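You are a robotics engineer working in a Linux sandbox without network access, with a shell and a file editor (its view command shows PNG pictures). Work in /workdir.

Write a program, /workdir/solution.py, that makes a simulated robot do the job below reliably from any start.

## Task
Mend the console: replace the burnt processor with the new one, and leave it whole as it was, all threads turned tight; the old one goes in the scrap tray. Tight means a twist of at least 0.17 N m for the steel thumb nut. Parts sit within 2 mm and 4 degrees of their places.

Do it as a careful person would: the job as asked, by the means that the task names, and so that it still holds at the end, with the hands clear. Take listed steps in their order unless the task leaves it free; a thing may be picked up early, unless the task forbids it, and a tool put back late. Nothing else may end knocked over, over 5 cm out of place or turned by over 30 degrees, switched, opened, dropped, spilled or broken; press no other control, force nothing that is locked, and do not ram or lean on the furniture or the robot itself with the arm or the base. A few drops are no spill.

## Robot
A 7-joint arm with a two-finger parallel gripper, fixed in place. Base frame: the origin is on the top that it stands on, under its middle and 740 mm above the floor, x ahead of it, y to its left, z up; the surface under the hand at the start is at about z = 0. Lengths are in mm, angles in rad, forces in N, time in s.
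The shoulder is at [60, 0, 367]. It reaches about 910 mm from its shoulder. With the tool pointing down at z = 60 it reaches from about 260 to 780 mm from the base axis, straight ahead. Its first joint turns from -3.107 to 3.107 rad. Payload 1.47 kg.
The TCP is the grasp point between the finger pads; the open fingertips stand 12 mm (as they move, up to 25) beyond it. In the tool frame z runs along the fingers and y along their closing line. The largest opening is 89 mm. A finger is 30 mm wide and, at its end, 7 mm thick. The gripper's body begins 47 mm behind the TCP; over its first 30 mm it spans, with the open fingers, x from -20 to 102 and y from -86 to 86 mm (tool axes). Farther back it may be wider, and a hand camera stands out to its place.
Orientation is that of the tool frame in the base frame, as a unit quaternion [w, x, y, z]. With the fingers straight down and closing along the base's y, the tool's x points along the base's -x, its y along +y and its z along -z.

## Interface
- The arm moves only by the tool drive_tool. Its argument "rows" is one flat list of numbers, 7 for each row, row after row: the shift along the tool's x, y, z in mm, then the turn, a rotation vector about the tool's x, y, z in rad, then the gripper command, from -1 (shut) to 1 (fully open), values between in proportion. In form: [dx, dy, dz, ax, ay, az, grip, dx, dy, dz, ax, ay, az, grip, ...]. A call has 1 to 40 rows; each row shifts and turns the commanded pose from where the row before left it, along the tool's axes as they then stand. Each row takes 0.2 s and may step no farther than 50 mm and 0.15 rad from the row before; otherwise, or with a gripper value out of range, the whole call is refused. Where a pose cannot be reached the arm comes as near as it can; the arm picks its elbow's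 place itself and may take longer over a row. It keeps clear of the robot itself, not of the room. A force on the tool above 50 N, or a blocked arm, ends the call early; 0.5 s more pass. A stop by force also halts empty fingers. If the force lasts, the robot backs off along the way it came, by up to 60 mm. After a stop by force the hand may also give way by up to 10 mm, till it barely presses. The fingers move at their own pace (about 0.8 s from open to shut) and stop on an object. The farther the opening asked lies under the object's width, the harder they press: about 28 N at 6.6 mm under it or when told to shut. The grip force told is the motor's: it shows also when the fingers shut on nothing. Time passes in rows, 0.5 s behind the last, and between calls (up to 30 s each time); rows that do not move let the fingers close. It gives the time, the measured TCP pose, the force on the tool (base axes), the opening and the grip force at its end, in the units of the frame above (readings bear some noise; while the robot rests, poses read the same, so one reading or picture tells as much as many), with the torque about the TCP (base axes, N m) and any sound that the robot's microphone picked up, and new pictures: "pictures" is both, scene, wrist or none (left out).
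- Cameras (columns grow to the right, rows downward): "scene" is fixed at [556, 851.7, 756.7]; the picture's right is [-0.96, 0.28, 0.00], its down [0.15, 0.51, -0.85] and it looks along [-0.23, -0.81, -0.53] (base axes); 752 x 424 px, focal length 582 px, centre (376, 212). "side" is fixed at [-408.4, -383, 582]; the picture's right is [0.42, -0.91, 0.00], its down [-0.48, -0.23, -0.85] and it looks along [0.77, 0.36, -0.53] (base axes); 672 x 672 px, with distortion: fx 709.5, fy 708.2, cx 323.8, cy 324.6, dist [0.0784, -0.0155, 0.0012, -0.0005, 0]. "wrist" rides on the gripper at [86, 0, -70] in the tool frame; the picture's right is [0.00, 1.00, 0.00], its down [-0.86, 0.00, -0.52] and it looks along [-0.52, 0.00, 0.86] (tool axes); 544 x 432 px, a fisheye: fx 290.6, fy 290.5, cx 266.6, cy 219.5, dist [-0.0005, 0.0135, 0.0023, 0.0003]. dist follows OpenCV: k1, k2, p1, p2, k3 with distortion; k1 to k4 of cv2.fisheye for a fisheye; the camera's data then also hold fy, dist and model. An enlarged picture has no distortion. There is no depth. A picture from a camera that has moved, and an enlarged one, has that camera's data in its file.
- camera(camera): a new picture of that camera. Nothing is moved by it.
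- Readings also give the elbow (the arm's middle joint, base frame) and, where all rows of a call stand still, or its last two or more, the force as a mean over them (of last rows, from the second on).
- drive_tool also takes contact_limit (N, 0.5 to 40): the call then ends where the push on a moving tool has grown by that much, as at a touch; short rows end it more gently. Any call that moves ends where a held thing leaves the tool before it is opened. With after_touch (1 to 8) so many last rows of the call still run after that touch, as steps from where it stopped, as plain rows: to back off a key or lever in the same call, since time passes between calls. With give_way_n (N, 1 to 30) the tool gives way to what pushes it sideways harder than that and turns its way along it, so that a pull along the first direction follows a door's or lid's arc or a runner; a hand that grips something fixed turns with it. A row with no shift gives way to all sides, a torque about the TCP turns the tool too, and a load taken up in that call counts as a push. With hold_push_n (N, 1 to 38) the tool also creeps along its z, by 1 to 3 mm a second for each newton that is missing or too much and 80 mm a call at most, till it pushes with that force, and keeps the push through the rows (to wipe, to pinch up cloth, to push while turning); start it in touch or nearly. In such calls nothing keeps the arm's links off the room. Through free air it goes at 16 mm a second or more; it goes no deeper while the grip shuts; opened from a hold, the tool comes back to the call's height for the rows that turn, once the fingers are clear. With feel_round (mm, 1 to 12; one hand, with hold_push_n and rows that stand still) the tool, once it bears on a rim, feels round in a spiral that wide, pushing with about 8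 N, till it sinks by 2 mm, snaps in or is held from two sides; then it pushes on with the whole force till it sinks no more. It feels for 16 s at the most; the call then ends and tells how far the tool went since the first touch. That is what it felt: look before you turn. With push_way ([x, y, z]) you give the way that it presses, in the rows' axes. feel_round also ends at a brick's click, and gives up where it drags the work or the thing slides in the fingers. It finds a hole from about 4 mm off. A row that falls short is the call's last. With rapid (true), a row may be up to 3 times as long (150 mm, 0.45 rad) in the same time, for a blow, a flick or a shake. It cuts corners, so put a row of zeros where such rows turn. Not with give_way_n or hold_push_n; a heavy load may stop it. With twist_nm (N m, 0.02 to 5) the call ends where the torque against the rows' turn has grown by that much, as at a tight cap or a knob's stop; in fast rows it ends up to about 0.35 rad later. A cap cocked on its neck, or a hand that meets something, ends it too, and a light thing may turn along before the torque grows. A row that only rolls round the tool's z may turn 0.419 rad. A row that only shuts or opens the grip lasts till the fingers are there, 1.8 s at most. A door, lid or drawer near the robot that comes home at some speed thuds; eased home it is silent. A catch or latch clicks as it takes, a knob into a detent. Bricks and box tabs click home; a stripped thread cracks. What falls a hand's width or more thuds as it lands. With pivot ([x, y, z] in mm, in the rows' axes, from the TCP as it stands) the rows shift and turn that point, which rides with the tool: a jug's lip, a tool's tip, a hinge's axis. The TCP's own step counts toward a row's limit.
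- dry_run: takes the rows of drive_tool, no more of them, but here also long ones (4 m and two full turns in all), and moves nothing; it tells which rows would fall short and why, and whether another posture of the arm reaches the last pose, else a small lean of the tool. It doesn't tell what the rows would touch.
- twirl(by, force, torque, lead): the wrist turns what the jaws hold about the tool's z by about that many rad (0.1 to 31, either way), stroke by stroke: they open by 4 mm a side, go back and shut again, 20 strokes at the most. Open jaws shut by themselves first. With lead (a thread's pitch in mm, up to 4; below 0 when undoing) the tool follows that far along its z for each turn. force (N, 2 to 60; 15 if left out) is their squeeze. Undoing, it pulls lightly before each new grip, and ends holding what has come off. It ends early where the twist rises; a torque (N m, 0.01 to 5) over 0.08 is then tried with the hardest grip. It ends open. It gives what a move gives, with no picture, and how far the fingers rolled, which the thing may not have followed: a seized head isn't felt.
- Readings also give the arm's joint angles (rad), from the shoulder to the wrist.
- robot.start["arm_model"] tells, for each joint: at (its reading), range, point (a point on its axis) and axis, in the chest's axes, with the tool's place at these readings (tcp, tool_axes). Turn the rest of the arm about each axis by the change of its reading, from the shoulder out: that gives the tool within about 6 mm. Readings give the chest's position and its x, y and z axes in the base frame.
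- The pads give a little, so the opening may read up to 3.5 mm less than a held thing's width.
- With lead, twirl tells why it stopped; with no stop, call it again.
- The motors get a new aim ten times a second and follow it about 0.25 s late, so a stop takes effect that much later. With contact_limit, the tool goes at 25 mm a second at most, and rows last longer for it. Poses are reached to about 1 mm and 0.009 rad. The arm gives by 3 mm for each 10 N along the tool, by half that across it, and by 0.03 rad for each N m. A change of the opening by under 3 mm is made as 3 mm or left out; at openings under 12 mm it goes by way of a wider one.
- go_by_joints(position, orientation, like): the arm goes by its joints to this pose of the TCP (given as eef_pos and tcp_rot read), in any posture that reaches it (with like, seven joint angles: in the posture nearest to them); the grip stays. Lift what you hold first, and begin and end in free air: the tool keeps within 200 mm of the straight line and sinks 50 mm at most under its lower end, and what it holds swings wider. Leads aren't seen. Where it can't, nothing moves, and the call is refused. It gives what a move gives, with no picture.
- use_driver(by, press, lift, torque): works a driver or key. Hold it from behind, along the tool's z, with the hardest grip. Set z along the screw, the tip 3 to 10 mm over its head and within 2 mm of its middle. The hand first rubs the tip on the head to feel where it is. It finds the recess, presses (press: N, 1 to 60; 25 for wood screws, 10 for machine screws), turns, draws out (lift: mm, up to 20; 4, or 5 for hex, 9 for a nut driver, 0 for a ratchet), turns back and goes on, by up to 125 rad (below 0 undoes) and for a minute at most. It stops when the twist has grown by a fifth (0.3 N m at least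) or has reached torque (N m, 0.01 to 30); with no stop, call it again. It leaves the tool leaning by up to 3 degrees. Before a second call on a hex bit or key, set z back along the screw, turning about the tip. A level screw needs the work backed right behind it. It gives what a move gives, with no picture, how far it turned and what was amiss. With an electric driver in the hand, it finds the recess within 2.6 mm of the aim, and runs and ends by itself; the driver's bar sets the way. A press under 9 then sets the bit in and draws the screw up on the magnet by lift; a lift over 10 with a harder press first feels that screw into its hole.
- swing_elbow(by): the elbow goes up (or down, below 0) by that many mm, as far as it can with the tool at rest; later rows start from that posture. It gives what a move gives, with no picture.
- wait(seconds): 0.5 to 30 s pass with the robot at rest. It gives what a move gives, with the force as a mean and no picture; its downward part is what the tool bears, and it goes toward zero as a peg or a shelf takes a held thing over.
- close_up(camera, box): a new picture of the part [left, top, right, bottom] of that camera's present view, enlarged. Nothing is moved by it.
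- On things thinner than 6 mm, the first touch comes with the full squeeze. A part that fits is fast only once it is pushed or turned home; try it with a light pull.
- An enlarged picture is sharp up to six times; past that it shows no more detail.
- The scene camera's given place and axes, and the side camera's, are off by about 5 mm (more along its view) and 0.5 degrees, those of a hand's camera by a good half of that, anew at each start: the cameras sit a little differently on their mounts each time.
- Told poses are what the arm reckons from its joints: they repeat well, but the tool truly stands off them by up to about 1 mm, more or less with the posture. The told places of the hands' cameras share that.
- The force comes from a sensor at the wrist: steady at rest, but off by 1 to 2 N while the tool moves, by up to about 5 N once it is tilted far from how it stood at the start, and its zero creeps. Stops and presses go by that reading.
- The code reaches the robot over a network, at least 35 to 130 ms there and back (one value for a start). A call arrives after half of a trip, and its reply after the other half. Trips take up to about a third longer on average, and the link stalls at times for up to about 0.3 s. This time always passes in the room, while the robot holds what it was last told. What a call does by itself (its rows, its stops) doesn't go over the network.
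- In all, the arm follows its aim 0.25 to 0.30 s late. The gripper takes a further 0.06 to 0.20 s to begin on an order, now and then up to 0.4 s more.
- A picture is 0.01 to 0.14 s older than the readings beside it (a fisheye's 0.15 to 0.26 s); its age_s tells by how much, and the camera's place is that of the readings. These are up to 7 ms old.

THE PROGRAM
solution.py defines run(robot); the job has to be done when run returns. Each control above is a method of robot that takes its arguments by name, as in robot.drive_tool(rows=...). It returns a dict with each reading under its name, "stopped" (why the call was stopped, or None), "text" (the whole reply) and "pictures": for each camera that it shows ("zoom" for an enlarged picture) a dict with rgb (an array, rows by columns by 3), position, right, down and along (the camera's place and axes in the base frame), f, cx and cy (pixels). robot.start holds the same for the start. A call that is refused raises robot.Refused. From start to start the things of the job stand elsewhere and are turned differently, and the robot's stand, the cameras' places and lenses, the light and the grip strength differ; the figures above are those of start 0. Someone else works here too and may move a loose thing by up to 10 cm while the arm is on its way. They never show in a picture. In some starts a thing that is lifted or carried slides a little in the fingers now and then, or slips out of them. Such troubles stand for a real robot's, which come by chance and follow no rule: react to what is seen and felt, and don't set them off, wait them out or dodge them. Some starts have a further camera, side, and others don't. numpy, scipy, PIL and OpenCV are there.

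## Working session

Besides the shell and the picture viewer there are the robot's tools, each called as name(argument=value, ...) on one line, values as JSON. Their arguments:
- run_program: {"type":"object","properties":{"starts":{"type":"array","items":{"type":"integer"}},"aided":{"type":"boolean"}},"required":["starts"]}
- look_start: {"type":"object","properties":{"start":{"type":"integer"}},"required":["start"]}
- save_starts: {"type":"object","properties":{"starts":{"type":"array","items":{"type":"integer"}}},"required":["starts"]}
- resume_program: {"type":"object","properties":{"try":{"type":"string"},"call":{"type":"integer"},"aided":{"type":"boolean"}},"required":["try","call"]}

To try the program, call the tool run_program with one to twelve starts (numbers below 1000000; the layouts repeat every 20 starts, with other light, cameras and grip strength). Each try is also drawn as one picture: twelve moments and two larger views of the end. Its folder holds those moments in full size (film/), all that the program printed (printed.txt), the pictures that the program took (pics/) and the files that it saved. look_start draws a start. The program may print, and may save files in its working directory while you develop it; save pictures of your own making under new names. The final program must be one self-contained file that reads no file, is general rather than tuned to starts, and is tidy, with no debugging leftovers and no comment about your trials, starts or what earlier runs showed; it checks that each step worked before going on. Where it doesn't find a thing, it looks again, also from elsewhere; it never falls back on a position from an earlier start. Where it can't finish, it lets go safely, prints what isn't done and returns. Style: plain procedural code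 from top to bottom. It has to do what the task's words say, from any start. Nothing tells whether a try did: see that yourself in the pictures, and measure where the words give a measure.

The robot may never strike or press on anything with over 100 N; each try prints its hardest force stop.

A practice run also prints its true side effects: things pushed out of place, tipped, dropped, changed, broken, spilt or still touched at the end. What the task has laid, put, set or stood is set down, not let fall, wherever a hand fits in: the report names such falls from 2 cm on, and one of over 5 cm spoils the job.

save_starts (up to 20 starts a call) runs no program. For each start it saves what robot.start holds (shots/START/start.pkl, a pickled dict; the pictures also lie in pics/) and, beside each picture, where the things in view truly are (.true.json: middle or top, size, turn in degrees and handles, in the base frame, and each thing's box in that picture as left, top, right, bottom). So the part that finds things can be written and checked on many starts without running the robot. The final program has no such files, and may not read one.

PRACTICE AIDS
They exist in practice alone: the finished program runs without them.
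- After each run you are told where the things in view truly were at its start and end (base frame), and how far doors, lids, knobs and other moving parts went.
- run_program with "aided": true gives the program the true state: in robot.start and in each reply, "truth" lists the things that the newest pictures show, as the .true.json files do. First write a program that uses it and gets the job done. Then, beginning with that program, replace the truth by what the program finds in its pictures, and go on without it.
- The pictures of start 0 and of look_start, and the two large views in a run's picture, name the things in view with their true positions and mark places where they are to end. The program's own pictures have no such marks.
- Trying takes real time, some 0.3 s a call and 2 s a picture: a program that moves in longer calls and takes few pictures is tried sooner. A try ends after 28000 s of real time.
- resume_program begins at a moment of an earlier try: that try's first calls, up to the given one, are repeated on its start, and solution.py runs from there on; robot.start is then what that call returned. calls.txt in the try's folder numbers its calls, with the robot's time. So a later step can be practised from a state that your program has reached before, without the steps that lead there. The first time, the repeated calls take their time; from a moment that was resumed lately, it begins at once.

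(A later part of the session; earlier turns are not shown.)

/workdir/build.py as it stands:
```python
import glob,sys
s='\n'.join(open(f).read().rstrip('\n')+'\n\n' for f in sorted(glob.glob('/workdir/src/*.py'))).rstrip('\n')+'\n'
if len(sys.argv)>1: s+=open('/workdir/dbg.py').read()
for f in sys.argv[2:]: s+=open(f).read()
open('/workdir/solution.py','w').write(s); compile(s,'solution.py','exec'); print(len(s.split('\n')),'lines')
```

```bash
cd /workdir && cat src/e_arm.py src/f_look.py
```

```text
# ---------------------------------------------------------------- moving the arm

def hand_pose(xyz, heading, lean=0.0):
    """The fingers down, the camera's side toward the heading; lean swings the fingertips that way."""
    return pose(xyz, heading) @ motion(turn=[np.pi, 0, 0]) @ motion(turn=[0, lean, 0])


def heading_of(tool):
    return np.arctan2(tool[0, 1], -tool[1, 1])


def lean_of(tool):
    return np.arctan2(tool[2, 0], -tool[2, 2])


def polar(point):
    """Radius and bearing about the arm's first joint."""
    x, y = point[0] - SHOULDER[0], point[1] - SHOULDER[1]
    return np.hypot(x, y), np.arctan2(y, x)


def from_polar(radius, bearing, z):
    return np.array([SHOULDER[0] + radius * np.cos(bearing), SHOULDER[1] + radius * np.sin(bearing), z])


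def roll_of(tool):
    """The last joint's angle at this pose, with the elbow up."""
    return wrap(polar(tool[:3, 3])[1] - heading_of(tool))


def in_reach(tool):
    """Whether the wrist joint, which is 247 mm behind the TCP and 76 mm off the tool's axis, is in the arm's span."""
    way, along = apply(tool, [0, 0, -247]) - SHOULDER, tool[:3, 2]
    return np.hypot(way @ along, np.linalg.norm(np.cross(way, along)) - 76) < 644


def note(reply):
    w, x, y, z = reply["tcp_rot"]
    STATE["tool"] = motion(reply["eef_pos"] + STATE["bias"], Rotation.from_quat([x, y, z, w]).as_rotvec())
    STATE["width"], STATE["joints"], STATE["load"] = reply["grip_width"], reply["joint angles"], -reply["ft_force"][2]
    return reply


def grip_command():
    return float(np.clip(2 * STATE["opening"] / FULL_OPENING - 1, -1, 1))


def drive(robot, targets, step=45.0, **options):
    """Moves the tool in straight lines through the poses; tells whether it got there."""
    rows, passed = [], [STATE["aim"]]
    for target in targets:
        shift = target[:3, 3] - passed[-1][:3, 3]
        turn = Rotation.from_matrix(passed[-1][:3, :3].T @ target[:3, :3]).as_rotvec()
        count = int(max(np.linalg.norm(shift) / step, np.linalg.norm(turn) / 0.14)) + 1
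        for _ in range(count):
            row = np.r_[passed[-1][:3, :3].T @ shift, turn] / count
            rows.append([*map(float, row), grip_command()])
            passed.append(passed[-1] @ motion(row[:3], row[3:]))
    for first in range(0, len(rows), 40):
        reply = note(robot.drive_tool(rows=sum(rows[first:first + 40], []), **options))
        if reply["stopped"] or any(key.startswith("out of reach") for key in reply):
            STATE["aim"] = STATE["tool"]
            return False
    in_step = np.linalg.norm(passed[-1][:3, 3] - STATE["tool"][:3, 3]) < 3.5
    STATE["aim"] = passed[-1] if in_step else STATE["tool"]
    return True


def set_fingers(robot, opening):
    STATE["opening"] = opening
    if note(robot.drive_tool(rows=[0, 0, 0, 0, 0, 0, grip_command()]))["stopped"]:
        STATE["aim"] = STATE["tool"]


def roll(robot, by, step=0.41, **options):
    """Turns the hand about its own axis; gives the reason why it stopped short, if it did."""
    count = int(abs(by) / step) + 1
    rows = [0, 0, 0, 0, 0, float(by) / count, grip_command()] * count
    stopped = note(robot.drive_tool(rows=rows, **options))["stopped"] or ""
    STATE["aim"] = STATE["tool"] if stopped else STATE["aim"] @ motion(turn=[0, 0, by])
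    return stopped


def rise(robot, height):
    if STATE["aim"][2, 3] < height - 1:
        drive(robot, [raised(STATE["aim"], height - STATE["aim"][2, 3])], 30)


def poses_along(points, target, height):
    """Poses at the height over the points, on which the hand rolls and leans evenly from its pose to the target's."""
    start = STATE["aim"]
    wrist = STATE["joints"][6] + wrap(roll_of(start) - STATE["joints"][6])
    turns = np.linspace([wrist, lean_of(start)], [roll_of(target), lean_of(target)], len(points))
    return [hand_pose([*point[:2], height], polar(point)[1] - turn, lean) for point, (turn, lean) in zip(points, turns)]


def travel(robot, target, height):
    """Goes up to the height, round the base to above the target, and down to it; tells whether it got there."""
    a, b = polar(STATE["aim"][:3, 3]), polar(target[:3, 3])
    length = np.hypot(b[0] - a[0], max(a[0], b[0]) * (b[1] - a[1]))
    turn = abs(b[1] - a[1]) + abs(roll_of(target) - STATE["joints"][6])
    points = [from_polar(*place, 0) for place in np.linspace(a, b, int(max(length / 43, turn / 0.135)) + 2)]
    return drive(robot, [*poses_along(points, target, max(height, target[2, 3], STATE["aim"][2, 3])), target])


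def line_up(robot, target):
    """Brings the measured pose onto a target close by; the arm heeds small corrections only as part of a move."""
    drive(robot, [target], 15)
    for _ in range(4):
        note(robot.wait(seconds=0.5))
        turn = Rotation.from_matrix(target[:3, :3] @ STATE["tool"][:3, :3].T).as_rotvec()
        if distance(target, STATE["tool"]) < 0.35 and abs(turn[2]) < 0.005:
            break
        aim = motion(turn=0.8 * turn) @ STATE["aim"]
        aim[:3, 3] = STATE["aim"][:3, 3] + 0.8 * (target[:3, 3] - STATE["tool"][:3, 3])
        drive(robot, [raised(aim, 3), aim])


def lower(robot, by, limit, step=4.0):
    """Goes straight down, or up, till a touch; tells whether it went the whole way."""
    return drive(robot, [raised(STATE["aim"], -by)], step, contact_limit=limit)


def raise_elbow(robot):
    """Brings the arm into its plain posture, with the elbow up."""
    if abs(STATE["joints"][2]) < 0.3:
        return
    aim = STATE["aim"]
    x, y, z, w = map(float, Rotation.from_matrix(aim[:3, :3]).as_quat())
    plain = [float(polar(aim[:3, 3])[1]), -0.2, 0.0, 2.1, 0.0, 1.1, float(roll_of(aim))]
    try:
        note(robot.go_by_joints(position=aim[:3, 3].tolist(), orientation=[w, x, y, z], like=plain))
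    except robot.Refused:
        note(robot.swing_elbow(by=300))

# ---------------------------------------------------------------- finding things

def place_of(name):
    """Where a thing is thought to be: in the hand, on its seat or on its own."""
    if name == STATE["held"]:
        return STATE["tool"] @ STATE["in_hand"]
    if name in STATE["seated"]:
        return STATE["places"]["console"] @ THINGS[name]["seat"]
    return STATE["places"][name]


def others(name):
    """The known things but this one, as pairs of shape and pose."""
    return [(THINGS[other], place_of(other)) for other in STATE["places"] if other != name]


def covers_for(name):
    return [(shape["boxes"], T) for shape, T in others(name)]


def hand_view(picture):
    return dict(make_view(picture, True), tool=STATE["tool"], hand=[(hand_boxes(STATE["width"]), STATE["tool"])])


def look_wide(robot):
    note(robot.wait(seconds=0.5))
    return hand_view(robot.camera(camera="wrist")["pictures"]["wrist"])


def look_at(robot, shape, T, margin=12.0):
    """An enlarged picture of the hand camera round the shape at T."""
    note(robot.wait(seconds=0.5))
    lens = dict(STATE["lens"], told=STATE["tool"] @ STATE["mount"])
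    points = apply(T, shape["edges"][::3, :3])
    pixels = project(lens, np.vstack([points + margin * step for step in np.vstack([np.eye(3)[:2], -np.eye(3)[:2]])]))
    low, high = (np.clip(corner, (70, 8), (470, 408)) for corner in (pixels.min(0), pixels.max(0)))
    half = np.clip((high - low).max() / 2, 45, 175)
    middle = np.clip((low + high) / 2, half, np.array(lens["rgb"].shape[1::-1]) - half)
    box = [int(x) for x in (*(middle - half), *(middle + half))]
    return hand_view(robot.close_up(camera="wrist", box=box)["pictures"]["zoom"])


def coloured_right(view, shape, T):
    """Whether a round or square thing, whose edges alone could deceive, shows its colour at T."""
    if shape["period"] >= np.pi:
        return True
    colour, spots = shape["colours"][0]
    points = apply(T, spots)
    pixels = project(view, points)
    pixels = pixels[inside(view, pixels) & ~behind(view, points, view["hand"])].astype(int)
    return len(pixels) > 0 and has_colour(view["rgb"], colour)[pixels[:, 1], pixels[:, 0]].mean() > 0.3


def turns_of(shape):
    """The yaws at which the shape is sought."""
    return np.arange(0, shape["period"], max(3.5 / shape["radius"], 0.05)) if shape["period"] else np.zeros(1)


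def best_fit(view, shape, guesses, spread, covers, least=0.6):
    """The pose near one of the guesses that the picture confirms best, or None."""
    fits = [fit_pose(view, shape, T, spread, covers) for T in guesses]
    fits = [(T, share) for T, share in fits if share > least and coloured_right(view, shape, T)]
    return max(fits, key=lambda fit: fit[1])[0] if fits else None


def at_rest(view, shape, T, covers):
    """The pose made exact by the level that the thing lies on, where the picture bears that out."""
    ray = T[:3, 3] - camera_pose(view)[:3, 3]
    drop = min((level - T[2, 3] for level in shape["levels"]), key=abs)
    if abs(drop) > 0.03 * abs(ray[2]):
        return T
    guess = pose(T[:3, 3] + ray * drop / ray[2], yaw_of(T))
    flat, share = fit_pose(view, shape, guess, (2, 2, 0.05, 0.001, 0.001, 0.03), covers, (2, 1.5, 0.8))
    return flat if share > agreement(view, shape, T, covers) - 0.15 else T


def find_in(view, name, guess, reach, spread=LYING):
    """The pose of a thing that the picture shows within reach of the guess, or None."""
    shape, covers = THINGS[name], covers_for(name)
    T = None if shape["keyed"] else best_fit(view, shape, [guess], spread, covers, 0.8)
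    if T is None:
        yaws = np.linspace(-0.4, 0.4, 41) if name == "console" else wrap(turns_of(shape), shape["period"] or 1)
        guesses = [guess, *scan(view, shape, guess, reach, yaws, 3)]
        if shape["keyed"]:
            guesses = [T @ pose([0, 0, 0], k * np.pi / 2) for T in guesses for k in range(4)]
        else:
            guesses += [guess @ pose([x, y, 0]) for x, y in ring(0, 0, 6, 0, count=8)[:, :2]]
        T = best_fit(view, shape, guesses, spread, covers, 0.6 if name == "console" else 0.72)
    return T if T is None or name == "console" else at_rest(view, shape, T, covers)


def find_fallen(view, name, point):
    """The pose of a part that lies tilted, or on top of something, near the point; or None."""
    shape, covers = THINGS[name], covers_for(name)
    tilts = [(0, 0, 0), *ring(0, 0, 0.22, 0, count=6)[:, :3], *ring(0, 0, 0.48, 0, count=12)[:, :3]]
    guesses = [T for level in (10, 35, 60) for tilt in tilts
               for T in scan(view, shape, motion([*point[:2], level], tilt), 90, turns_of(shape), 1)]
    fits = [fit_pose(view, shape, T, TILTED, covers, (6, 4, 2.5, 1.5)) for T in guesses]
    turns = np.arange(4) * np.pi / 2 if shape["keyed"] else [0]
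    likeliest = [T @ pose([0, 0, 0], turn) for T, _ in sorted(fits, key=lambda fit: -fit[1])[:5] for turn in turns]
    return best_fit(view, shape, likeliest, TILTED, covers, 0.72)


def sight(robot, name, guess, reach, spread=LYING):
    """Looks from where the hand is for a thing within reach of the guess; gives its pose or None."""
    return find_in(look_at(robot, THINGS[name], guess, reach), name, guess, reach, spread)


def levelled(T):
    return pose(T[:3, 3], yaw_of(T))


def viewpoint(point, heading, height):
    """A pose in reach from which the hand camera sees the point."""
    radius, bearing = polar(point)
    lean = np.clip((radius - 680) / 250, 0, 0.7)
    if lean > 0 or abs(wrap(bearing - heading)) > 2.2:
        heading = bearing
    return hand_pose(from_polar(np.clip(radius, 200 if height < 200 else 280, 690), bearing, height), heading, lean)


def find_console(robot):
    """Takes the fixed cameras' word for where the console is, and looks there from above."""
    views = [make_view(picture, camera == "wrist") for camera, picture in robot.start["pictures"].items()]
    for attempt in range(4):
        fits = [fit_pose(view, WHOLE_CONSOLE, T, (8, 8, 5, 0.01, 0.01, 0.08), reaches=(8, 5, 3, 2)) for view in views
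                for T in scan(view, WHOLE_CONSOLE, pose([*SHOULDER[:2], 0]), 720, np.arange(0, 2 * np.pi, 0.1), 3)]
        for guess, _ in sorted(fits, key=lambda fit: -fit[1])[:2]:
            travel(robot, viewpoint(guess[:3, 3], yaw_of(guess), OVERVIEW_HEIGHT + 40), OVERVIEW_HEIGHT + 70)
            raise_elbow(robot)
            view = look_at(robot, WHOLE_CONSOLE, guess, 100)
            guesses = scan(view, WHOLE_CONSOLE, pose([*guess[:2, 3], 0]), 180, np.arange(0, 2 * np.pi, 0.05))
            T = best_fit(view, WHOLE_CONSOLE, guesses, (5, 5, 3, 0.005, 0.005, 0.05), ())
            if T is not None:
                return pose([*T[:2, 3], 0], yaw_of(T))
        bearing = polar(STATE["aim"][:3, 3])[1]
        travel(robot, viewpoint(from_polar(350, bearing + 0.5 * (-1) ** attempt, 0), bearing, 420), 420)
        views = [look_wide(robot)] + [make_view(robot.camera(camera=camera)["pictures"][camera], False)
                                      for camera in robot.start["pictures"] if camera != "wrist"]
    raise Stuck("the console was not found")


def track_console(robot):
    """Measures the console anew from where the hand is; tells whether it is where it was thought to be."""
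    before = STATE["places"]["console"]
    T = sight(robot, "console", before, 15, (3, 3, 0.5, 0.002, 0.002, 0.03))
    if T is None:
        T = sight(robot, "console", before, 120, (3, 3, 1, 0.003, 0.003, 0.05))
    if T is None:
        T = search(robot, "console")
    STATE["places"]["console"] = levelled(T)
    return distance(T, before) < 6 and abs(wrap(yaw_of(T) - yaw_of(before))) < 0.1


def fit_mount(views):
    """Fits the hand camera's error and the console's place to the views; tells whether they all agree."""
    console = place_of("console")
    seen = [find_in(view, "console", console, 20, (5, 5, 5, 0.01, 0.01, 0.03)) for view in views]
    if any(T is None for T in seen):
        return False
    parts = [(name, np.linalg.inv(console) @ place_of(name)) for name in ("console", "fan", *NUTS)]

    def placed(x):
        STATE["mount_error"] = motion(x[:3], x[3:6])
        STATE["places"]["console"] = console @ pose([x[6], x[7], 0], x[8])
        return place_of("console")

    def gaps(x):
        return np.concatenate([edge_gaps(match, shape, placed(x) @ seat) for match, shape, seat in matches])

    x = np.zeros(9)
    for tolerance, reach in ((10, 1.5), (1, 1.5), (0.3, 1), (0.3, 0.8)):
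        matches = [(match_edges(view, THINGS[name], T @ seat, reach, covers_for(name)), THINGS[name], seat)
                   for view, T in zip(views, seen) for name, seat in parts]
        x = robust_fit(gaps, x, (3, 3, 4, 0.006, 0.006, 0.006, 6, 6, 0.03), tolerance)
        seen = [placed(x)] * len(views)
    return all(agreement(view, THINGS["console"], placed(x), covers_for("console")) > 0.6 for view in views)


def fit_bias(views):
    """Fits by how much the told TCP stands sideways off the place that the camera's told poses give it."""
    slopes = np.vstack([np.hstack([view["tool"][:3, :3], np.eye(3)[:, :2]]) for view in views])
    gaps = np.concatenate([view["told"][:3, 3] - view["tool"][:3, 3] for view in views])
    STATE["bias"][:2] = np.linalg.lstsq(slopes, gaps, rcond=None)[0][3:]
    STATE["tool"], STATE["aim"] = (pose(STATE["bias"]) @ STATE[key] for key in ("tool", "aim"))


def calibrate(robot):
    """Finds how the hand camera sits on its mount, from views of the console with the hand turned several ways."""
    for attempt in range(3):
        console, views = place_of("console"), []
        for height, turn in ((230, 0.0), (160, -2.0), (160, 0.9), (160, 0.0)):
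            travel(robot, viewpoint(console[:3, 3], yaw_of(console) + turn + 0.2 * attempt, height), height)
            views.append(look_at(robot, THINGS["console"], console))
        if fit_mount(views):
            fit_bias(views)
            return
        STATE["mount_error"] = np.eye(4)
        STATE["places"]["console"] = find_console(robot)
    raise Stuck("the hand camera could not be calibrated")


def spot_in(robot, view, name, centre):
    """Seeks a thing in a wide picture and checks each likely place in an enlarged one; gives its pose or None."""
    shape = THINGS[name]
    twins = [place_of(other) for other in set(NUTS) - {name} - STATE["seated"] if name in NUTS]
    for level in (0,) if name in ("console", "tray") else (3, 18):
        for guess in scan(view, shape, pose([*centre[:2], level], yaw_of(place_of("console"))), 330, turns_of(shape)):
            if not coloured_right(view, shape, guess) or fit_pose(view, shape, guess, LYING)[1] < 0.35:
                continue
            T = sight(robot, name, guess, 12)
            if T is not None and all(distance(T, twin) > 15 for twin in twins):
                return T
    return None


def lookouts():
    """Points round the console from above which the whole work place is seen."""
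    offsets = [(190, 60, 0), (-120, 60, 0), (40, 190, 0), (-300, 20, 0), (230, -40, 0), (0, 0, 0)]
    return apply(place_of("console"), offsets)


def search(robot, name):
    """Looks for a thing from several places, first where it was last, and there also for one that has fallen."""
    last = [STATE["places"][name][:3, 3]] * 2 if name in STATE["places"] else []
    for k, point in enumerate([*last, *lookouts()]):
        travel(robot, viewpoint(point, yaw_of(place_of("console")) + 1.6 * (k == 1), 230), 230)
        T = spot_in(robot, look_wide(robot), name, point)
        if T is None and k < len(last) and "seat" in THINGS[name]:
            T = find_fallen(look_at(robot, THINGS[name], pose([*point[:2], 20]), 70), name, point)
        if T is not None:
            return T
    raise Stuck(f"the {name} was not found")


def bench_in(view):
    """Which cells of the bench's map the picture shows bare."""
    half, frame = (MAP_HALF, MAP_HALF), STATE["map_frame"]
    rgb, seen = top_view(view, frame, half, MAP_STEP, 0)
    gx, gy = gradients(np.log(rgb + 10), 0.8)
    smooth = np.hypot(gx, gy).max(2) < 0.03
    grey = (rgb.min(2) > 0.86 * rgb.max(2)) & (rgb.mean(2) > 70) & (rgb.mean(2) < 200)
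    eye = camera_pose(view)[:3, 3]
    seen &= np.linalg.norm(grid_points(frame, half, MAP_STEP, 0) - eye, axis=2) < 2 * eye[2]
    return smooth & grey & (cv2.erode(seen.astype(np.uint8), np.ones((5, 5), np.uint8)) > 0)


def cells_near(points, radius):
    """The cells of the bench's map within the radius of the points' hull."""
    cells = np.round((apply(np.linalg.inv(STATE["map_frame"]), points)[:, :2] + MAP_HALF) / MAP_STEP).astype(np.int32)
    mask = cv2.fillConvexPoly(np.zeros(STATE["bench"].shape, np.uint8), cv2.convexHull(cells), 1)
    return cv2.distanceTransform(1 - mask, cv2.DIST_L2, 3) * MAP_STEP <= radius


def survey(robot):
    """Finds the tray and the new processor, and maps where the bench is bare and where nothing tall can stand."""
    STATE["map_frame"], bare = place_of("console"), False
    for point in lookouts()[:3]:
        travel(robot, viewpoint(point, yaw_of(place_of("console")), OVERVIEW_HEIGHT), OVERVIEW_HEIGHT)
        view = look_wide(robot)
        bare = bare | bench_in(view)
        for name in ("new processor", "tray"):
            T = None if name in STATE["places"] else spot_in(robot, view, name, point)
            if T is not None:
                STATE["places"][name] = levelled(T)
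    for name in ("new processor", "tray"):
        if name not in STATE["places"]:
            STATE["places"][name] = levelled(search(robot, name))
    wide = cv2.morphologyEx(bare.astype(np.uint8), cv2.MORPH_OPEN, np.ones((5, 5), np.uint8))
    _, patches = cv2.connectedComponents(wide)
    rim = np.round((outline(rectangle(0, -14, 135, 98), 0)[:, :2] + MAP_HALF) / MAP_STEP).astype(int)
    STATE["bench"] = np.isin(patches, patches[rim[:, 1], rim[:, 0]]) & (patches > 0)
    known = [cells_near(apply(T, shape["edges"][:, :3]), 45) for shape, T in others(None)]
    STATE["low"] = np.any([STATE["bench"], *known], 0)
```

```bash
cd /workdir && cat src/g_handle.py src/h_job.py
```

```text
# ---------------------------------------------------------------- taking and putting

def offset_from_seat(name, T):
    """How far a part at T is off its seat: sideways, upward, and in angle."""
    shape = THINGS[name]
    off = np.linalg.inv(place_of("console") @ shape["seat"]) @ T
    turn = wrap(yaw_of(off), 2 * np.pi if shape["keyed"] else shape["period"]) if shape["period"] else 0.0
    return np.linalg.norm(off[:2, 3]), off[2, 3], max(abs(turn), tilt_of(off))


def sight_on_seat(robot, name):
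    """Looks for a part on its seat, or a little over it; gives its pose or None."""
    shape = THINGS[name]
    seat = place_of("console") @ shape["seat"]
    view = look_at(robot, shape, seat)
    spread = (0.2, 0.2, 3, 0.005, 0.005, 0.005) if name in NUTS else (1, 1, 2, 0.02, 0.02, 0.02)
    T = best_fit(view, shape, [raised(seat, up) for up in (0, 3, 6)], spread, covers_for(name))
    return T if T is not None and offset_from_seat(name, T)[0] < 3 else None


def locate(robot, name):
    """Goes over a thing and measures where it is now, wherever it has got to."""
    for _ in range(6):
        guess = place_of(name)
        heading = heading_of(grasps(name, guess)[0]) if "seat" in THINGS[name] else yaw_of(place_of("console"))
        travel(robot, viewpoint(guess[:3, 3], heading, TRAVEL_HEIGHT), TRAVEL_HEIGHT)
        if name in STATE["seated"]:
            if not track_console(robot):
                continue
            T = sight_on_seat(robot, name)
            if T is not None:
                return T
            STATE["seated"].remove(name)
            STATE["places"][name] = guess
        T = sight(robot, name, guess, 25, LYING if tilt_of(guess) < 0.03 else TILTED)
        if T is None:
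            T = spot_in(robot, look_wide(robot), name, guess[:3, 3])
        found = search(robot, name) if T is None else T
        if THINGS[name]["period"] == np.pi:
            found = found @ pose([0, 0, 0], np.pi * round((yaw_of(guess) - yaw_of(found)) / np.pi))
        STATE["places"][name] = found
        if T is not None and distance(T, guess) < 20:
            return found
    raise Stuck(f"the {name} could not be located")


def crowded(tool, opening, name):
    """Whether the hand, coming down to this pose, would meet a known thing other than the named one."""
    boxes = np.vstack([hand_boxes(opening), [[30, 104, -30, 30, -120, -47], [-40, 36, -86, 86, -120, -47]]])
    points = np.vstack([apply(T, shape["edges"][:, :3]) for shape, T in others(name)])
    local = apply(np.linalg.inv(tool), np.vstack([points - [0, 0, down] for down in (0, 15, 30)]))[:, None]
    return ((local > boxes[:, 0::2] - 1) & (local < boxes[:, 1::2] + 1)).all(2).any()


def seat_pose(name, in_hand):
    """The tool's pose when a part, held in this way, is on its seat."""
    shape, console = THINGS[name], place_of("console")
    seat = console @ shape["seat"]
    if name in NUTS:
        tool = hand_pose(seat[:3, 3], yaw_of(console))
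        return pose(-tool[:3, :3] @ in_hand[:3, 3]) @ tool
    tool = seat @ np.linalg.inv(in_hand)
    if not shape["keyed"] and abs(roll_of(tool)) > 2.2:
        tool = seat @ pose([0, 0, 0], np.pi) @ np.linalg.inv(in_hand)
    return tool


def suits_seat(name, in_hand):
    """Whether a part held in this way can go onto its seat with the hand upright and the fingers clear of the studs."""
    tool = seat_pose(name, in_hand)
    return -in_hand[2, 2] > np.cos(0.15) and abs(wrap(heading_of(tool) - yaw_of(place_of("console")), np.pi)) < 0.3


def grasps(name, T):
    """The tool poses in which the hand may take a part at T, the best first."""
    shape, options = THINGS[name], []
    tip = tip_length(shape["width"])
    if tilt_of(T) < 0.06:
        T = pose([*T[:2, 3], max(T[2, 3], 0)], yaw_of(T) if shape["period"] else yaw_of(place_of("console")))
    on_pedestal = shape["keyed"] and T[2, 3] > 8 and tilt_of(T) < 0.06
    for turn in np.arange(0, 2 * np.pi - 0.01, shape["period"] or np.pi / 6):
        slope = abs((T @ pose([0, 0, 0], turn))[2, 1])
        for lean in (0, 0.25, 0.4, 0.5, 0.6, 0.7, 0.85):
            over = shape["hold"] - 3.2 * on_pedestal + 12 * slope + 15 * np.sin(lean) - tip * (1 - np.cos(lean))
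            tool = T @ hand_pose([0, 0, over], turn, lean)
            if in_reach(tool):
                break
        in_hand = np.linalg.inv(tool) @ T
        wrist = max(abs(roll_of(tool)), abs(roll_of(seat_pose(name, in_hand))) if suits_seat(name, in_hand) else 2.8)
        cost = wrist + 0.1 * abs(wrap(turn)) + 3 * lean + 10 * slope + 5 * (abs(roll_of(tool)) > 2.7)
        options.append((cost + 10 * crowded(tool, shape["width"] + GAP, name) + 20 * (not in_reach(tool)), tool))
    return [tool for _, tool in sorted(options, key=lambda option: option[0])]


def reach_for(robot, name, short=0.0):
    """Brings the open fingers down round a part, to their full depth or short of it; gives the part's pose."""
    for blocked in range(4):
        STATE["opening"] = THINGS[name]["width"] + (GAP if blocked < 2 else GAP / 2)
        T = locate(robot, name)
        tool = raised(grasps(name, T)[0 if name in STATE["seated"] else blocked % 2], short)
        before = motion(25 * T[:3, 2]) @ tool
        travel(robot, raised(before, TRAVEL_HEIGHT - before[2, 3]), TRAVEL_HEIGHT)
        if drive(robot, [before], 5, contact_limit=5):
            line_up(robot, before)
            STATE["idle_load"] = STATE["load"]
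            drive(robot, [motion(tool[:3, 3] - STATE["tool"][:3, 3]) @ STATE["aim"]], 4, contact_limit=4)
            if STATE["tool"][2, 3] < tool[2, 3] + np.interp(blocked, (0, 3), (1.5, THINGS[name]["slack"])):
                return T
        rise(robot, TRAVEL_HEIGHT)
    raise Stuck(f"the fingers could not get round the {name}")


def holding():
    """Whether the part is still in the fingers; if it is not, it is noted as lying below them."""
    name = STATE["held"]
    if name is not None and abs(STATE["width"] - THINGS[name]["width"]) > 5:
        T = place_of(name)
        STATE["places"][name], STATE["held"] = pose([*T[:2, 3], 0], yaw_of(T)), None
    return STATE["held"] is not None


def measure_held(robot, spread=(0.3, 0.3, 3)):
    """Measures how the part sits in the fingers, in which it may have slid; tells whether it is there.

    One picture tells depth poorly, so a part counts as shifted sideways only where nothing else fits as well.
    """
    if not holding():
        return False
    name = STATE["held"]
    shape, covers = THINGS[name], covers_for(name)
    view = look_at(robot, shape, place_of(name))
    tool, tilt = STATE["tool"], 0.005 if name in NUTS else 0.03
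    slid = [raised(tool @ motion([x, 0, 0]) @ STATE["as_gripped"], up) for x in (0, -4, 4) for up in range(-15, 13, 3)]
    best = 0.5
    for guesses, free in (([tool @ STATE["as_gripped"]], spread), (slid[:10], spread), (slid, (2, 2, 3))):
        fits = [fit_pose(view, shape, guess, (*free, tilt, tilt, 0.02), covers) for guess in guesses]
        T, share = max(fits, key=lambda fit: fit[1])
        if share > best + 0.1:
            STATE["in_hand"], best = np.linalg.inv(tool) @ T, share
        if best > 0.8:
            break
    return holding()


def carry_height():
    """How high the TCP is carried. A processor is held only by its thin edge, so it stays low."""
    name = STATE["held"]
    if name is None or not THINGS[name]["keyed"]:
        return TRAVEL_HEIGHT
    return LOW_CARRY + STATE["tool"][2, 3] - place_of(name)[2, 3]


def lift(robot, name, T):
    """Raises the gripped part, which was at T, unless something holds it down; tells whether it came along."""
    STATE["seated"].discard(name)
    STATE["places"][name], STATE["held"] = T, name
    STATE["in_hand"] = STATE["as_gripped"] = np.linalg.inv(STATE["tool"]) @ T
    measure_held(robot, (2, 2, 0.2))
    STATE["as_gripped"] = STATE["in_hand"]
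    bottom, top, stalls = STATE["tool"][2, 3], carry_height(), 0
    for height in (bottom + 10, top, top, top, top):
        if not holding() or stalls > (0 if name in NUTS else 2):
            break
        before = STATE["tool"][2, 3]
        stalls += not lower(robot, before - height, 6 + 3 * stalls, 5) and STATE["tool"][2, 3] < before + 1.5
        if STATE["load"] - STATE["idle_load"] > 3.5:
            lower(robot, STATE["tool"][2, 3] - bottom, 8, 2)
            break
        if holding() and STATE["tool"][2, 3] > top - 2:
            return True
    let_go(robot, THINGS[name]["width"])
    STATE["places"][name] = T
    if offset_from_seat(name, T)[0] < 3:
        STATE["seated"].add(name)
    return False


def pick(robot, name):
    T = reach_for(robot, name)
    set_fingers(robot, 0)
    return lift(robot, name, T)


def let_go(robot, width):
    if STATE["held"] is not None:
        STATE["places"][STATE["held"]] = place_of(STATE["held"])
    STATE["held"] = None
    set_fingers(robot, width + 10)
    lower(robot, STATE["tool"][2, 3] - TRAVEL_HEIGHT, 6, 5)


def low_way(tool):
    """Poses that take the held processor past the side of the studs to above a tool pose, or None."""
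    console, name = place_of("console"), STATE["held"]
    studs = apply(console, [(STUD_X, 0, 0), (-STUD_X, 0, 0)])[:, :2]
    corners = apply(console, [(x, y, 0) for x in (-116, 0, 116) for y in (-60, 60)])[:, :2]
    detours = [via for count in range(4) for via in permutations(corners, count)]
    routes = [np.array([STATE["aim"][:2, 3], *via, tool[:2, 3]]) for via in detours]
    for route in sorted(routes, key=lambda route: np.linalg.norm(np.diff(route, axis=0), axis=1).sum()):
        legs = [np.linspace(a, b, int(np.linalg.norm(b - a) / 18) + 3)[1:] for a, b in zip(route, route[1:])]
        points = np.vstack([route[0], *legs])
        radius = polar(points.T)[0]
        if np.linalg.norm(points[:, None] - studs, axis=2).min() < 52 or radius.min() < min(220, radius[0], radius[-1]):
            continue
        way = poses_along(points, tool, carry_height())
        if all(in_reach(T) and not crowded(T, THINGS[name]["width"] + 2, name) for T in way[1:]):
            return way
    return None


def carry_over(robot, tool):
    """Carries the held part to above a tool pose; tells whether it got there with the part."""
    way = low_way(tool) if carry_height() < TRAVEL_HEIGHT else None
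    if way is None:
        return travel(robot, raised(tool, TRAVEL_HEIGHT - tool[2, 3]), TRAVEL_HEIGHT) & holding()
    return drive(robot, way) & holding()


def set_down(robot, T):
    """Lowers the held part to T until it bears, and lets it go if that is at the right height; tells whether it did."""
    name = STATE["held"]
    if carry_over(robot, T @ np.linalg.inv(STATE["in_hand"])) and measure_held(robot):
        above = raised(T @ np.linalg.inv(STATE["in_hand"]), 12)
        touched = not (drive(robot, [above], 5, contact_limit=4) and lower(robot, 18, 3, 2))
        if touched and measure_held(robot) and abs(place_of(name)[2, 3] - T[2, 3]) < 6:
            let_go(robot, THINGS[name]["width"])
            return True
    holding()
    rise(robot, carry_height())
    return False


def shrunk(cells, half):
    """The cells round which a rectangle of these half sizes fits among the given cells."""
    room = np.ones([2 * int(size / MAP_STEP) + 1 for size in half[::-1]], np.uint8)
    return cv2.erode(cells.astype(np.uint8), room, borderValue=0) > 0


def bare_spots(name, margin):
    """The points of the bench's map, in its frame, with room for a part and the hand; the nearest first."""
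    free = STATE["bench"].copy()
    for other, T in others(STATE["held"]):
        free &= ~cells_near(apply(T, other["edges"][:, :3]), 6)
    free = shrunk(free, np.add(THINGS[name]["half"], margin)) & shrunk(STATE["low"], (50 + margin, 85 + margin))
    spots = grid_points(np.eye(4), (MAP_HALF, MAP_HALF), MAP_STEP, 0)[::2, ::2][free[::2, ::2]]
    radius = polar(apply(STATE["map_frame"], spots).T)[0]
    spots = spots[(radius > 250 + 300 * lean_of(STATE["aim"])) & (radius < 670)]
    return spots[np.argsort(np.linalg.norm(apply(STATE["map_frame"], spots) - STATE["aim"][:3, 3], axis=1))]


def leaves_room(name, spot, large_spots):
    """Whether the large parts that are still to come off find places with this part at the spot."""
    waiting, half = len(STATE["seated"] & {"fan", "heat sink"}), np.array(THINGS["fan"]["half"])
    rest = large_spots[(np.abs(large_spots - spot)[:, :2] > half + THINGS[name]["half"] + 10).any(1), :2]
    return waiting == 0 or len(rest) > 0 and (waiting == 1 or (np.ptp(rest, axis=0) > 2 * half + 10).any())


def free_place(name):
    """The nearest place on the bench for the held part, a roomy one if there is one; or None."""
    shape, frame = THINGS[name], STATE["map_frame"]
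    for margin, thrifty in ((14, True), (7, True), (0, True), (0, False)):
        large_spots = bare_spots("fan", margin)
        for spot in bare_spots(name, margin):
            if thrifty and not leaves_room(name, spot, large_spots):
                continue
            turns = [frame @ pose(spot, turn) for turn in np.arange(0, 2 * np.pi - 0.01, shape["period"] or np.pi / 12)]
            tools = [T @ np.linalg.inv(STATE["in_hand"]) for T in turns]
            for T, tool in sorted(zip(turns, tools), key=lambda pair: abs(wrap(heading_of(pair[1]) - yaw_of(frame)))):
                if name == "new processor" and abs(roll_of(hand_pose(T[:3, 3], yaw_of(T)))) > 2.2:
                    continue
                if abs(roll_of(tool)) < 2.4 and not crowded(tool, shape["width"] + 2 * GAP, name):
                    return T
    return None


def park(robot, name):
    """Sets the held part down on a bare place of the bench, unless it slips out on the way."""
    for _ in range(8):
        T = free_place(name)
        if T is None:
            break
        if set_down(robot, T) or not holding():
            return
        STATE["bench"] &= ~cells_near(T[None, :3, 3], 20)
    raise Stuck(f"there was no free place for the {name}")


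def put_in_tray(robot, name):
    """Sets the held part down in the middle of the tray, unless it slips out on the way."""
    for attempt in range(4):
        tray = place_of("tray")
        turns = [pose([*tray[:2, 3], 4], yaw_of(tray) + k * np.pi / 2) for k in range(4)]
        tools = [T @ np.linalg.inv(STATE["in_hand"]) for T in turns]
        costs = [abs(roll_of(tool) + 0.5) + 10 * crowded(tool, 54, name) for tool in tools]
        if not holding() or set_down(robot, turns[np.argsort(costs)[attempt // 2]]) or not holding():
            return
        locate(robot, "tray")
    raise Stuck(f"the {name} could not be set down in the tray")


def sink_onto_seat(robot, name):
    """Lowers the held part from just over its studs or socket, more firmly where it rubs; tells whether it is down."""
    for limit in (4, 7, 10):
        touched = not lower(robot, max(offset_from_seat(name, place_of(name))[1], 0) + 3, limit, 2)
        if not measure_held(robot):
            return False
        aside, over, _ = offset_from_seat(name, place_of(name))
        if aside > 4 or touched and over < (6.5 if name in NUTS else 1.0):
            return aside <= 4
    return False


def put_on_seat(robot, name):
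    """Fits the held part onto its studs or into its socket and lets it go there, or else parks it again."""
    shape = THINGS[name]
    for nudge in [(0, 0, 0), (0, 0, 0), *ring(0, 0, 0.9, 0, count=5)[:, :3]]:
        if carry_over(robot, seat_pose(name, STATE["in_hand"])) and track_console(robot) and measure_held(robot):
            if not suits_seat(name, STATE["in_hand"]):
                break
            near = drive(robot, [raised(seat_pose(name, STATE["in_hand"]), shape["entry"] + 6)], 5, contact_limit=4)
            if near and track_console(robot) and measure_held(robot):
                line_up(robot, pose(nudge) @ raised(seat_pose(name, STATE["in_hand"]), shape["entry"] + 3))
                if holding() and sink_onto_seat(robot, name):
                    if shape["keyed"]:
                        lower(robot, 6, 12, 1)
                    let_go(robot, shape["width"])
                    return
        if not holding():
            let_go(robot, shape["width"])
            return
        if STATE["tool"][2, 3] < carry_height() - 2:
            lower(robot, STATE["tool"][2, 3] - carry_height(), 6, 5)
    park(robot, name)
# ---------------------------------------------------------------- the steps of the job

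def stroke(robot, angle, step, torque):
    """Grips the nut between the open fingers, turns it up to a torque and lets go; gives why it stopped, if it did.

    The stroke keeps to the middle of the wrist's range, where the hand stays over the stud.
    """
    roll(robot, -angle / 2 - STATE["joints"][6])
    set_fingers(robot, 0)
    gripped = abs(STATE["width"] - NUT["width"]) < 4
    stopped = roll(robot, angle, step, twist_nm=torque) if gripped else "no nut in the fingers"
    set_fingers(robot, NUT["width"] + 9)
    return stopped


def turn_nut(robot, by):
    """Turns the nut between the open fingers by so many mm up its thread; gives why it stopped short, if it did."""
    count = int(abs(by) / PITCH * 2 * np.pi / STROKE) + 1
    for _ in range(count):
        stopped = stroke(robot, -by / count / PITCH * 2 * np.pi, 0.41, BEARING_TORQUE if by < 0 else UNDOING_TORQUE)
        if stopped:
            return stopped
        drive(robot, [raised(STATE["aim"], by / count)])
    return ""


def twist_tight(robot):
    """Turns the nut between the open fingers on until its twist is high enough; tells whether it got so far.

    If the fingers keep slipping, the last strokes settle for less, though still for more than the job asks.
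    """
    for torque in [TIGHTENING_TORQUE] * 6 + list(np.linspace(TIGHTENING_TORQUE, LEAST_TORQUE, 4)[1:]):
        stopped = stroke(robot, STROKE, 0.071, float(torque))
        if stopped:
            return "torque" in stopped
    return False


def unscrew(robot, name):
    """Turns a nut up to the end of its thread, or a turn on if it seems to be there; tells whether it ran freely."""
    over = offset_from_seat(name, reach_for(robot, name, 2))[1]
    return name not in STATE["seated"] or not turn_nut(robot, THREAD if over < 1.5 else max(THREAD - over, 0) + PITCH)


def on_bench(T):
    return abs(T[2, 3]) < 3 and tilt_of(T) < 0.1


def take_off(robot, name):
    """Takes a part off the console and leaves it on the bench."""
    for _ in range(6):
        if name in NUTS and name in STATE["seated"] and not unscrew(robot, name):
            continue
        if pick(robot, name):
            park(robot, name)
        if name not in STATE["seated"] and on_bench(locate(robot, name)):
            return
    raise Stuck(f"the {name} could not be taken off")


def in_tray(T):
    off = np.linalg.inv(levelled(place_of("tray"))) @ T
    return np.abs(off[:2, 3]).max() < 24 and T[2, 3] < 9


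def scrap(robot, name):
    """Brings a part into the scrap tray, unless it lies there."""
    for _ in range(6):
        locate(robot, "tray")
        if name not in STATE["seated"] and in_tray(locate(robot, name)):
            return
        if pick(robot, name):
            put_in_tray(robot, name)
    raise Stuck(f"the {name} did not get into the tray")


def sits_right(robot, name):
    """Looks whether a part is on its seat; a nut may still be high on its thread."""
    STATE["seated"].add(name)
    T = locate(robot, name)
    aside, over, turn = offset_from_seat(name, T)
    if aside < 1.8 and over < (8 if name in NUTS else 1.2 if THINGS[name]["keyed"] else 1.8) and turn < 0.06:
        STATE["seated"].add(name)
        return True
    STATE["seated"].discard(name)
    STATE["places"][name] = T
    return False


def put_on(robot, name):
    """Brings a part from where it lies onto its seat."""
    for _ in range(8):
        if pick(robot, name):
            if suits_seat(name, STATE["in_hand"]):
                put_on_seat(robot, name)
            else:
                park(robot, name)
        if offset_from_seat(name, place_of(name))[0] < 5 and sits_right(robot, name):
            return
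    raise Stuck(f"the {name} could not be fitted")


def reach_for_nut(robot, name):
    """Brings the open fingers round a nut on its stud; gives its height over the seat."""
    for _ in range(3):
        over = offset_from_seat(name, reach_for(robot, name, 2))[1]
        if name in STATE["seated"]:
            return over
        put_on(robot, name)
    raise Stuck(f"the {name} did not stay on its stud")


def is_down(robot, name):
    """Looks whether a nut is down on the fan."""
    aside, over, _ = offset_from_seat(name, locate(robot, name))
    return aside < 2 and over < 2


def back_off(robot, name):
    """Undoes a nut by one turn. A nut that bears alone tips the fan, and this lets it lie level again."""
    for _ in range(3):
        reach_for_nut(robot, name)
        if not turn_nut(robot, PITCH):
            return
    raise Stuck(f"the {name} could not be backed off")


def run_down(robot, name):
    """Turns a nut down until it bears on the fan. One that binds higher up is backed off and tried again."""
    for _ in range(6):
        if "torque" in turn_nut(robot, -reach_for_nut(robot, name) - 2):
            if is_down(robot, name):
                return
            back_off(robot, name)
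    raise Stuck(f"the {name} did not run down its thread")


def tighten(robot, name):
    """Turns a nut that is down on the fan on until it is tight."""
    for _ in range(4):
        reach_for_nut(robot, name)
        if twist_tight(robot) and is_down(robot, name):
            return
        run_down(robot, name)
    raise Stuck(f"the {name} did not get tight")


def get_ready(robot):
    """Finds the console and everything else that the job needs."""
    STATE["places"]["console"] = find_console(robot)
    STATE["seated"] = {"fan", "heat sink", "burnt processor", *NUTS}
    STATE["places"].update({name: place_of(name) for name in STATE["seated"]})
    calibrate(robot)
    survey(robot)


def withdraw(robot):
    """Sets down what is still held and takes the hand clear."""
    try:
        if holding():
            rise(robot, carry_height())
            park(robot, STATE["held"])
    except (Stuck, robot.Refused):
        lower(robot, STATE["tool"][2, 3] - 20, 3)
        let_go(robot, STATE["width"])
    rise(robot, 250)


def run(robot):
    STATE["bias"] = np.zeros(3)
    note(robot.start)
    lens = make_view(robot.start["pictures"]["wrist"], True)
    STATE.update(aim=STATE["tool"], opening=FULL_OPENING, lens=lens, mount=np.linalg.inv(STATE["tool"]) @ lens["told"],
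                 mount_error=np.eye(4), places={}, seated=set(), held=None)
    steps = [(take_off, "first nut"), (take_off, "second nut"), (take_off, "fan"), (take_off, "heat sink"),
             (scrap, "burnt processor"), (put_on, "new processor"), (put_on, "heat sink"), (put_on, "fan"),
             (put_on, "first nut"), (run_down, "first nut"), (back_off, "first nut"), (put_on, "second nut"),
             (run_down, "second nut"), (tighten, "second nut"), (tighten, "first nut"), (tighten, "second nut"),
             (scrap, "burnt processor")]
    try:
        get_ready(robot)
        while steps:
            step, name = steps[0]
            step(robot, name)
            steps.pop(0)
        print("The console is mended, and the burnt processor is in the scrap tray.")
    except Exception as trouble:
        left = ", ".join(f"{step.__name__.replace('_', ' ')} the {name}" for step, name in steps)
        print(f"Stopped: {trouble}. Not done: {left}.")
    withdraw(robot)
```

```bash
cd /workdir && python3 build.py && cat dev.py && cut -c1-220 runs/022_start121/log.txt | head -40 && ls runs/022_start121/pics | head -80
```

```text
1410 lines
import glob,json,time,pickle,sys
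for _f in sorted(glob.glob('/workdir/src/[a-h]_*.py')): exec(compile(open(_f).read(),_f,'exec'))
STATE['mount_error']=np.eye(4)
def load(path,w=88.7):
    p=json.load(open(path[:-4]+'.json'))
    for k in('position','right','down','along'): p[k]=np.array(p[k],float)
    p['rgb']=cv2.imread(path)[:,:,::-1].copy()
    hand=p.get('model')=='fisheye' or (p['rgb'].shape[1]==544)
    v=make_view(p,hand); v['path']=path
    v['hand']=[]
    if hand:
        v['tool']=v['told']@np.linalg.inv(MOUNT); v['hand']=[(hand_boxes(w),v['tool'])]
    return v
_s=np.sin(np.radians(31.2)); _c=np.cos(np.radians(31.2))
MOUNT=np.array([[0,-_c,-_s,86.2],[1,0,0,0],[0,-_s,_c,-69.8],[0,0,0,1.]])
def truth(s):
    th={}
    for f in sorted(glob.glob(f'/workdir/shots/{s%20}/pics/*.true.json')):
        for t in json.load(open(f))['things']:
            if 'centre' in t or 'top' in t: th.setdefault(t['name'],t)
    return th
def true_console(s):
    f=truth(s)['cooling fan']; return pose([*f['centre'][:2],0],np.radians(f['yaw']+180))
def u8(x): return np.clip(x,0,255).astype(np.uint8)
def show(ims,cols=3,out='/tmp/m.png'):
    h=max(i.shape[0] for i in ims); w=max(i.shape[1] for i in ims); rows=(len(ims)+cols-1)//cols
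    W=np.zeros((h*rows,w*min(cols,len(ims)),3),np.uint8)
    for k,i in enumerate(ims):
        i=u8(i)
        if i.ndim==2: i=np.dstack([i]*3)
        W[(k//cols)*h:(k//cols)*h+i.shape[0],(k%cols)*w:(k%cols)*w+i.shape[1]]=i
    cv2.imwrite(out,W[:,:,::-1])
def gridview(v,T,half,step,z,tick=10):
    im=top_view(v,T,half,step,z)[0][::-1].copy()
    for x in range(-int(half[0]//tick)*tick,int(half[0])+1,tick):
        for y in range(-int(half[1]//tick)*tick,int(half[1]//tick)*tick+1,tick):
            c=(int(round((x+half[0])/step)),im.shape[0]-1-int(round((y+half[1])/step)))
            cv2.drawMarker(im,c,(255,0,0) if x and y else (255,255,0),cv2.MARKER_CROSS,5)
    return im
def pic(run,n,w=88.7): return load(glob.glob(f'/workdir/runs/{run}*/pics/{n:03d}_[zw]*.png')[0],w)

def draw(v,items,k=1.5,reach=0.8,crop=None):
    im=cv2.resize(u8(v['rgb']),None,fx=k,fy=k,interpolation=cv2.INTER_CUBIC)
    for it in items:
        sh,T=it[:2]; cov=it[2] if len(it)>2 else ()
        m=match_edges(v,sh,T,reach,cov); at=project(v,apply(T,sh['edges'][m['index'],:3]))
        g=np.full(len(at),9.); g[m['found']]=np.abs(edge_gaps(m,sh,T))
        for p,e,s in zip(at,g,m['per_mm']):
            cv2.circle(im,tuple(int(x) for x in ((p+.5)*k-.5)*16),16,(0,255,255) if e<max(.9,.5*s) else (255,0,255),-1,cv2.LINE_AA,4)
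    return im if crop is None else im[int(crop[1]*k):int(crop[3]*k),int(crop[0]*k):int(crop[2]*k)]
def handmask(v,k=1):
    h,w=v['rgb'].shape[:2]; u,vv=np.meshgrid(np.arange(0,w,2),np.arange(0,h,2))
    T=camera_pose(v); P=apply(T,np.stack([(u-v['cx'])/v['f'],(vv-v['cy'])/v['f'],np.ones(u.shape)],-1).reshape(-1,3)*400)
    m=cv2.resize(behind(v,P,v['hand']).reshape(u.shape).astype(np.uint8),(w,h)); im=cv2.convertScaleAbs(v['rgb'],alpha=1.6,beta=20)
    im[cv2.morphologyEx(m,cv2.MORPH_GRADIENT,np.ones((2,2)))>0]=(255,0,0); return im
import re
def picfiles(run):
    d=glob.glob(f'/workdir/runs/{run}')[0]
    calls=[int(l.split()[0]) for l in open(d+'/calls.txt') if l.split()[-1] in('close_up','camera')]
    files=[f for f in sorted(glob.glob(d+'/pics/*.png'),key=lambda f:int(f.split('/')[-1].split('_')[0])) if '/000_' not in f]
    return dict(zip(calls,files))
def picc(run,call,w=88.7):
    m=picfiles(run); return load(m[max(c for c in m if c<=call)],w)
def use_cal(run):
    l=[l for l in open(f'/workdir/runs/{run}/log.txt') if '< calibrate' in l][0]
    a,b=[np.array(x.split(),float) for x in re.findall(r'\[([^\]]*)\]',l)[:2]]
    STATE['mount_error']=motion(a,b/1000); return P(l)
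def P(l):
    x,y,z,yw=map(float,re.search(r'P\(([-\d.]+),([-\d.]+),([-\d.]+) y([-\d.]+)',l).groups()); return pose([x,y,z],np.radians(yw))
STATE['cast']=np.ones(3)
_picc=picc
def picc(run,call,w=88.7):
    m=picfiles(run); wide=[f for c,f in m.items() if c<=call and 'wrist' in f]
    load(wide[-1] if wide else f'/workdir/runs/{run}/pics/000_wrist.png'); return _picc(run,call,w)
   0    0.0 > find_console 
  14   40.1 < find_console  = P(526.3,-324.2,0.0 y0.2 t0.0) 
  14   40.1 > calibrate 
  26   61.5 .> find_console 
  28   75.6 ..! go_by_joints {} [528.1, -330.0, 350.5] w88.8 F[0.2, 0.0, -0.2] j[ 0.  -0.6] 
  71  158.2 > withdraw 
  71  158.2 < withdraw  = None 
000_scene.json
000_scene.png
000_side.json
000_side.png
000_wrist.json
000_wrist.png
004_zoom.json
004_zoom.png
007_zoom.json
007_zoom.png
012_wrist.json
012_wrist.png
013_scene.json
013_scene.png
014_side.json
014_side.png
018_zoom.json
018_zoom.png
022_zoom.json
022_zoom.png
026_zoom.json
026_zoom.png
030_zoom.json
030_zoom.png
034_zoom.json
034_zoom.png
039_zoom.json
039_zoom.png
043_zoom.json
043_zoom.png
047_wrist.json
047_wrist.png
048_scene.json
048_scene.png
049_side.json
049_side.png
053_zoom.json
053_zoom.png
057_zoom.json
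057_zoom.png
061_wrist.json
061_wrist.png
062_scene.json
062_scene.png
063_side.json
063_side.png
067_zoom.json
067_zoom.png
070_zoom.json
070_zoom.png
074_wrist.json
074_wrist.png
075_scene.json
075_scene.png
076_side.json
076_side.png
080_zoom.json
080_zoom.png
083_zoom.json
083_zoom.png
087_wrist.json
087_wrist.png
088_scene.json
088_scene.png
089_side.json
089_side.png
```

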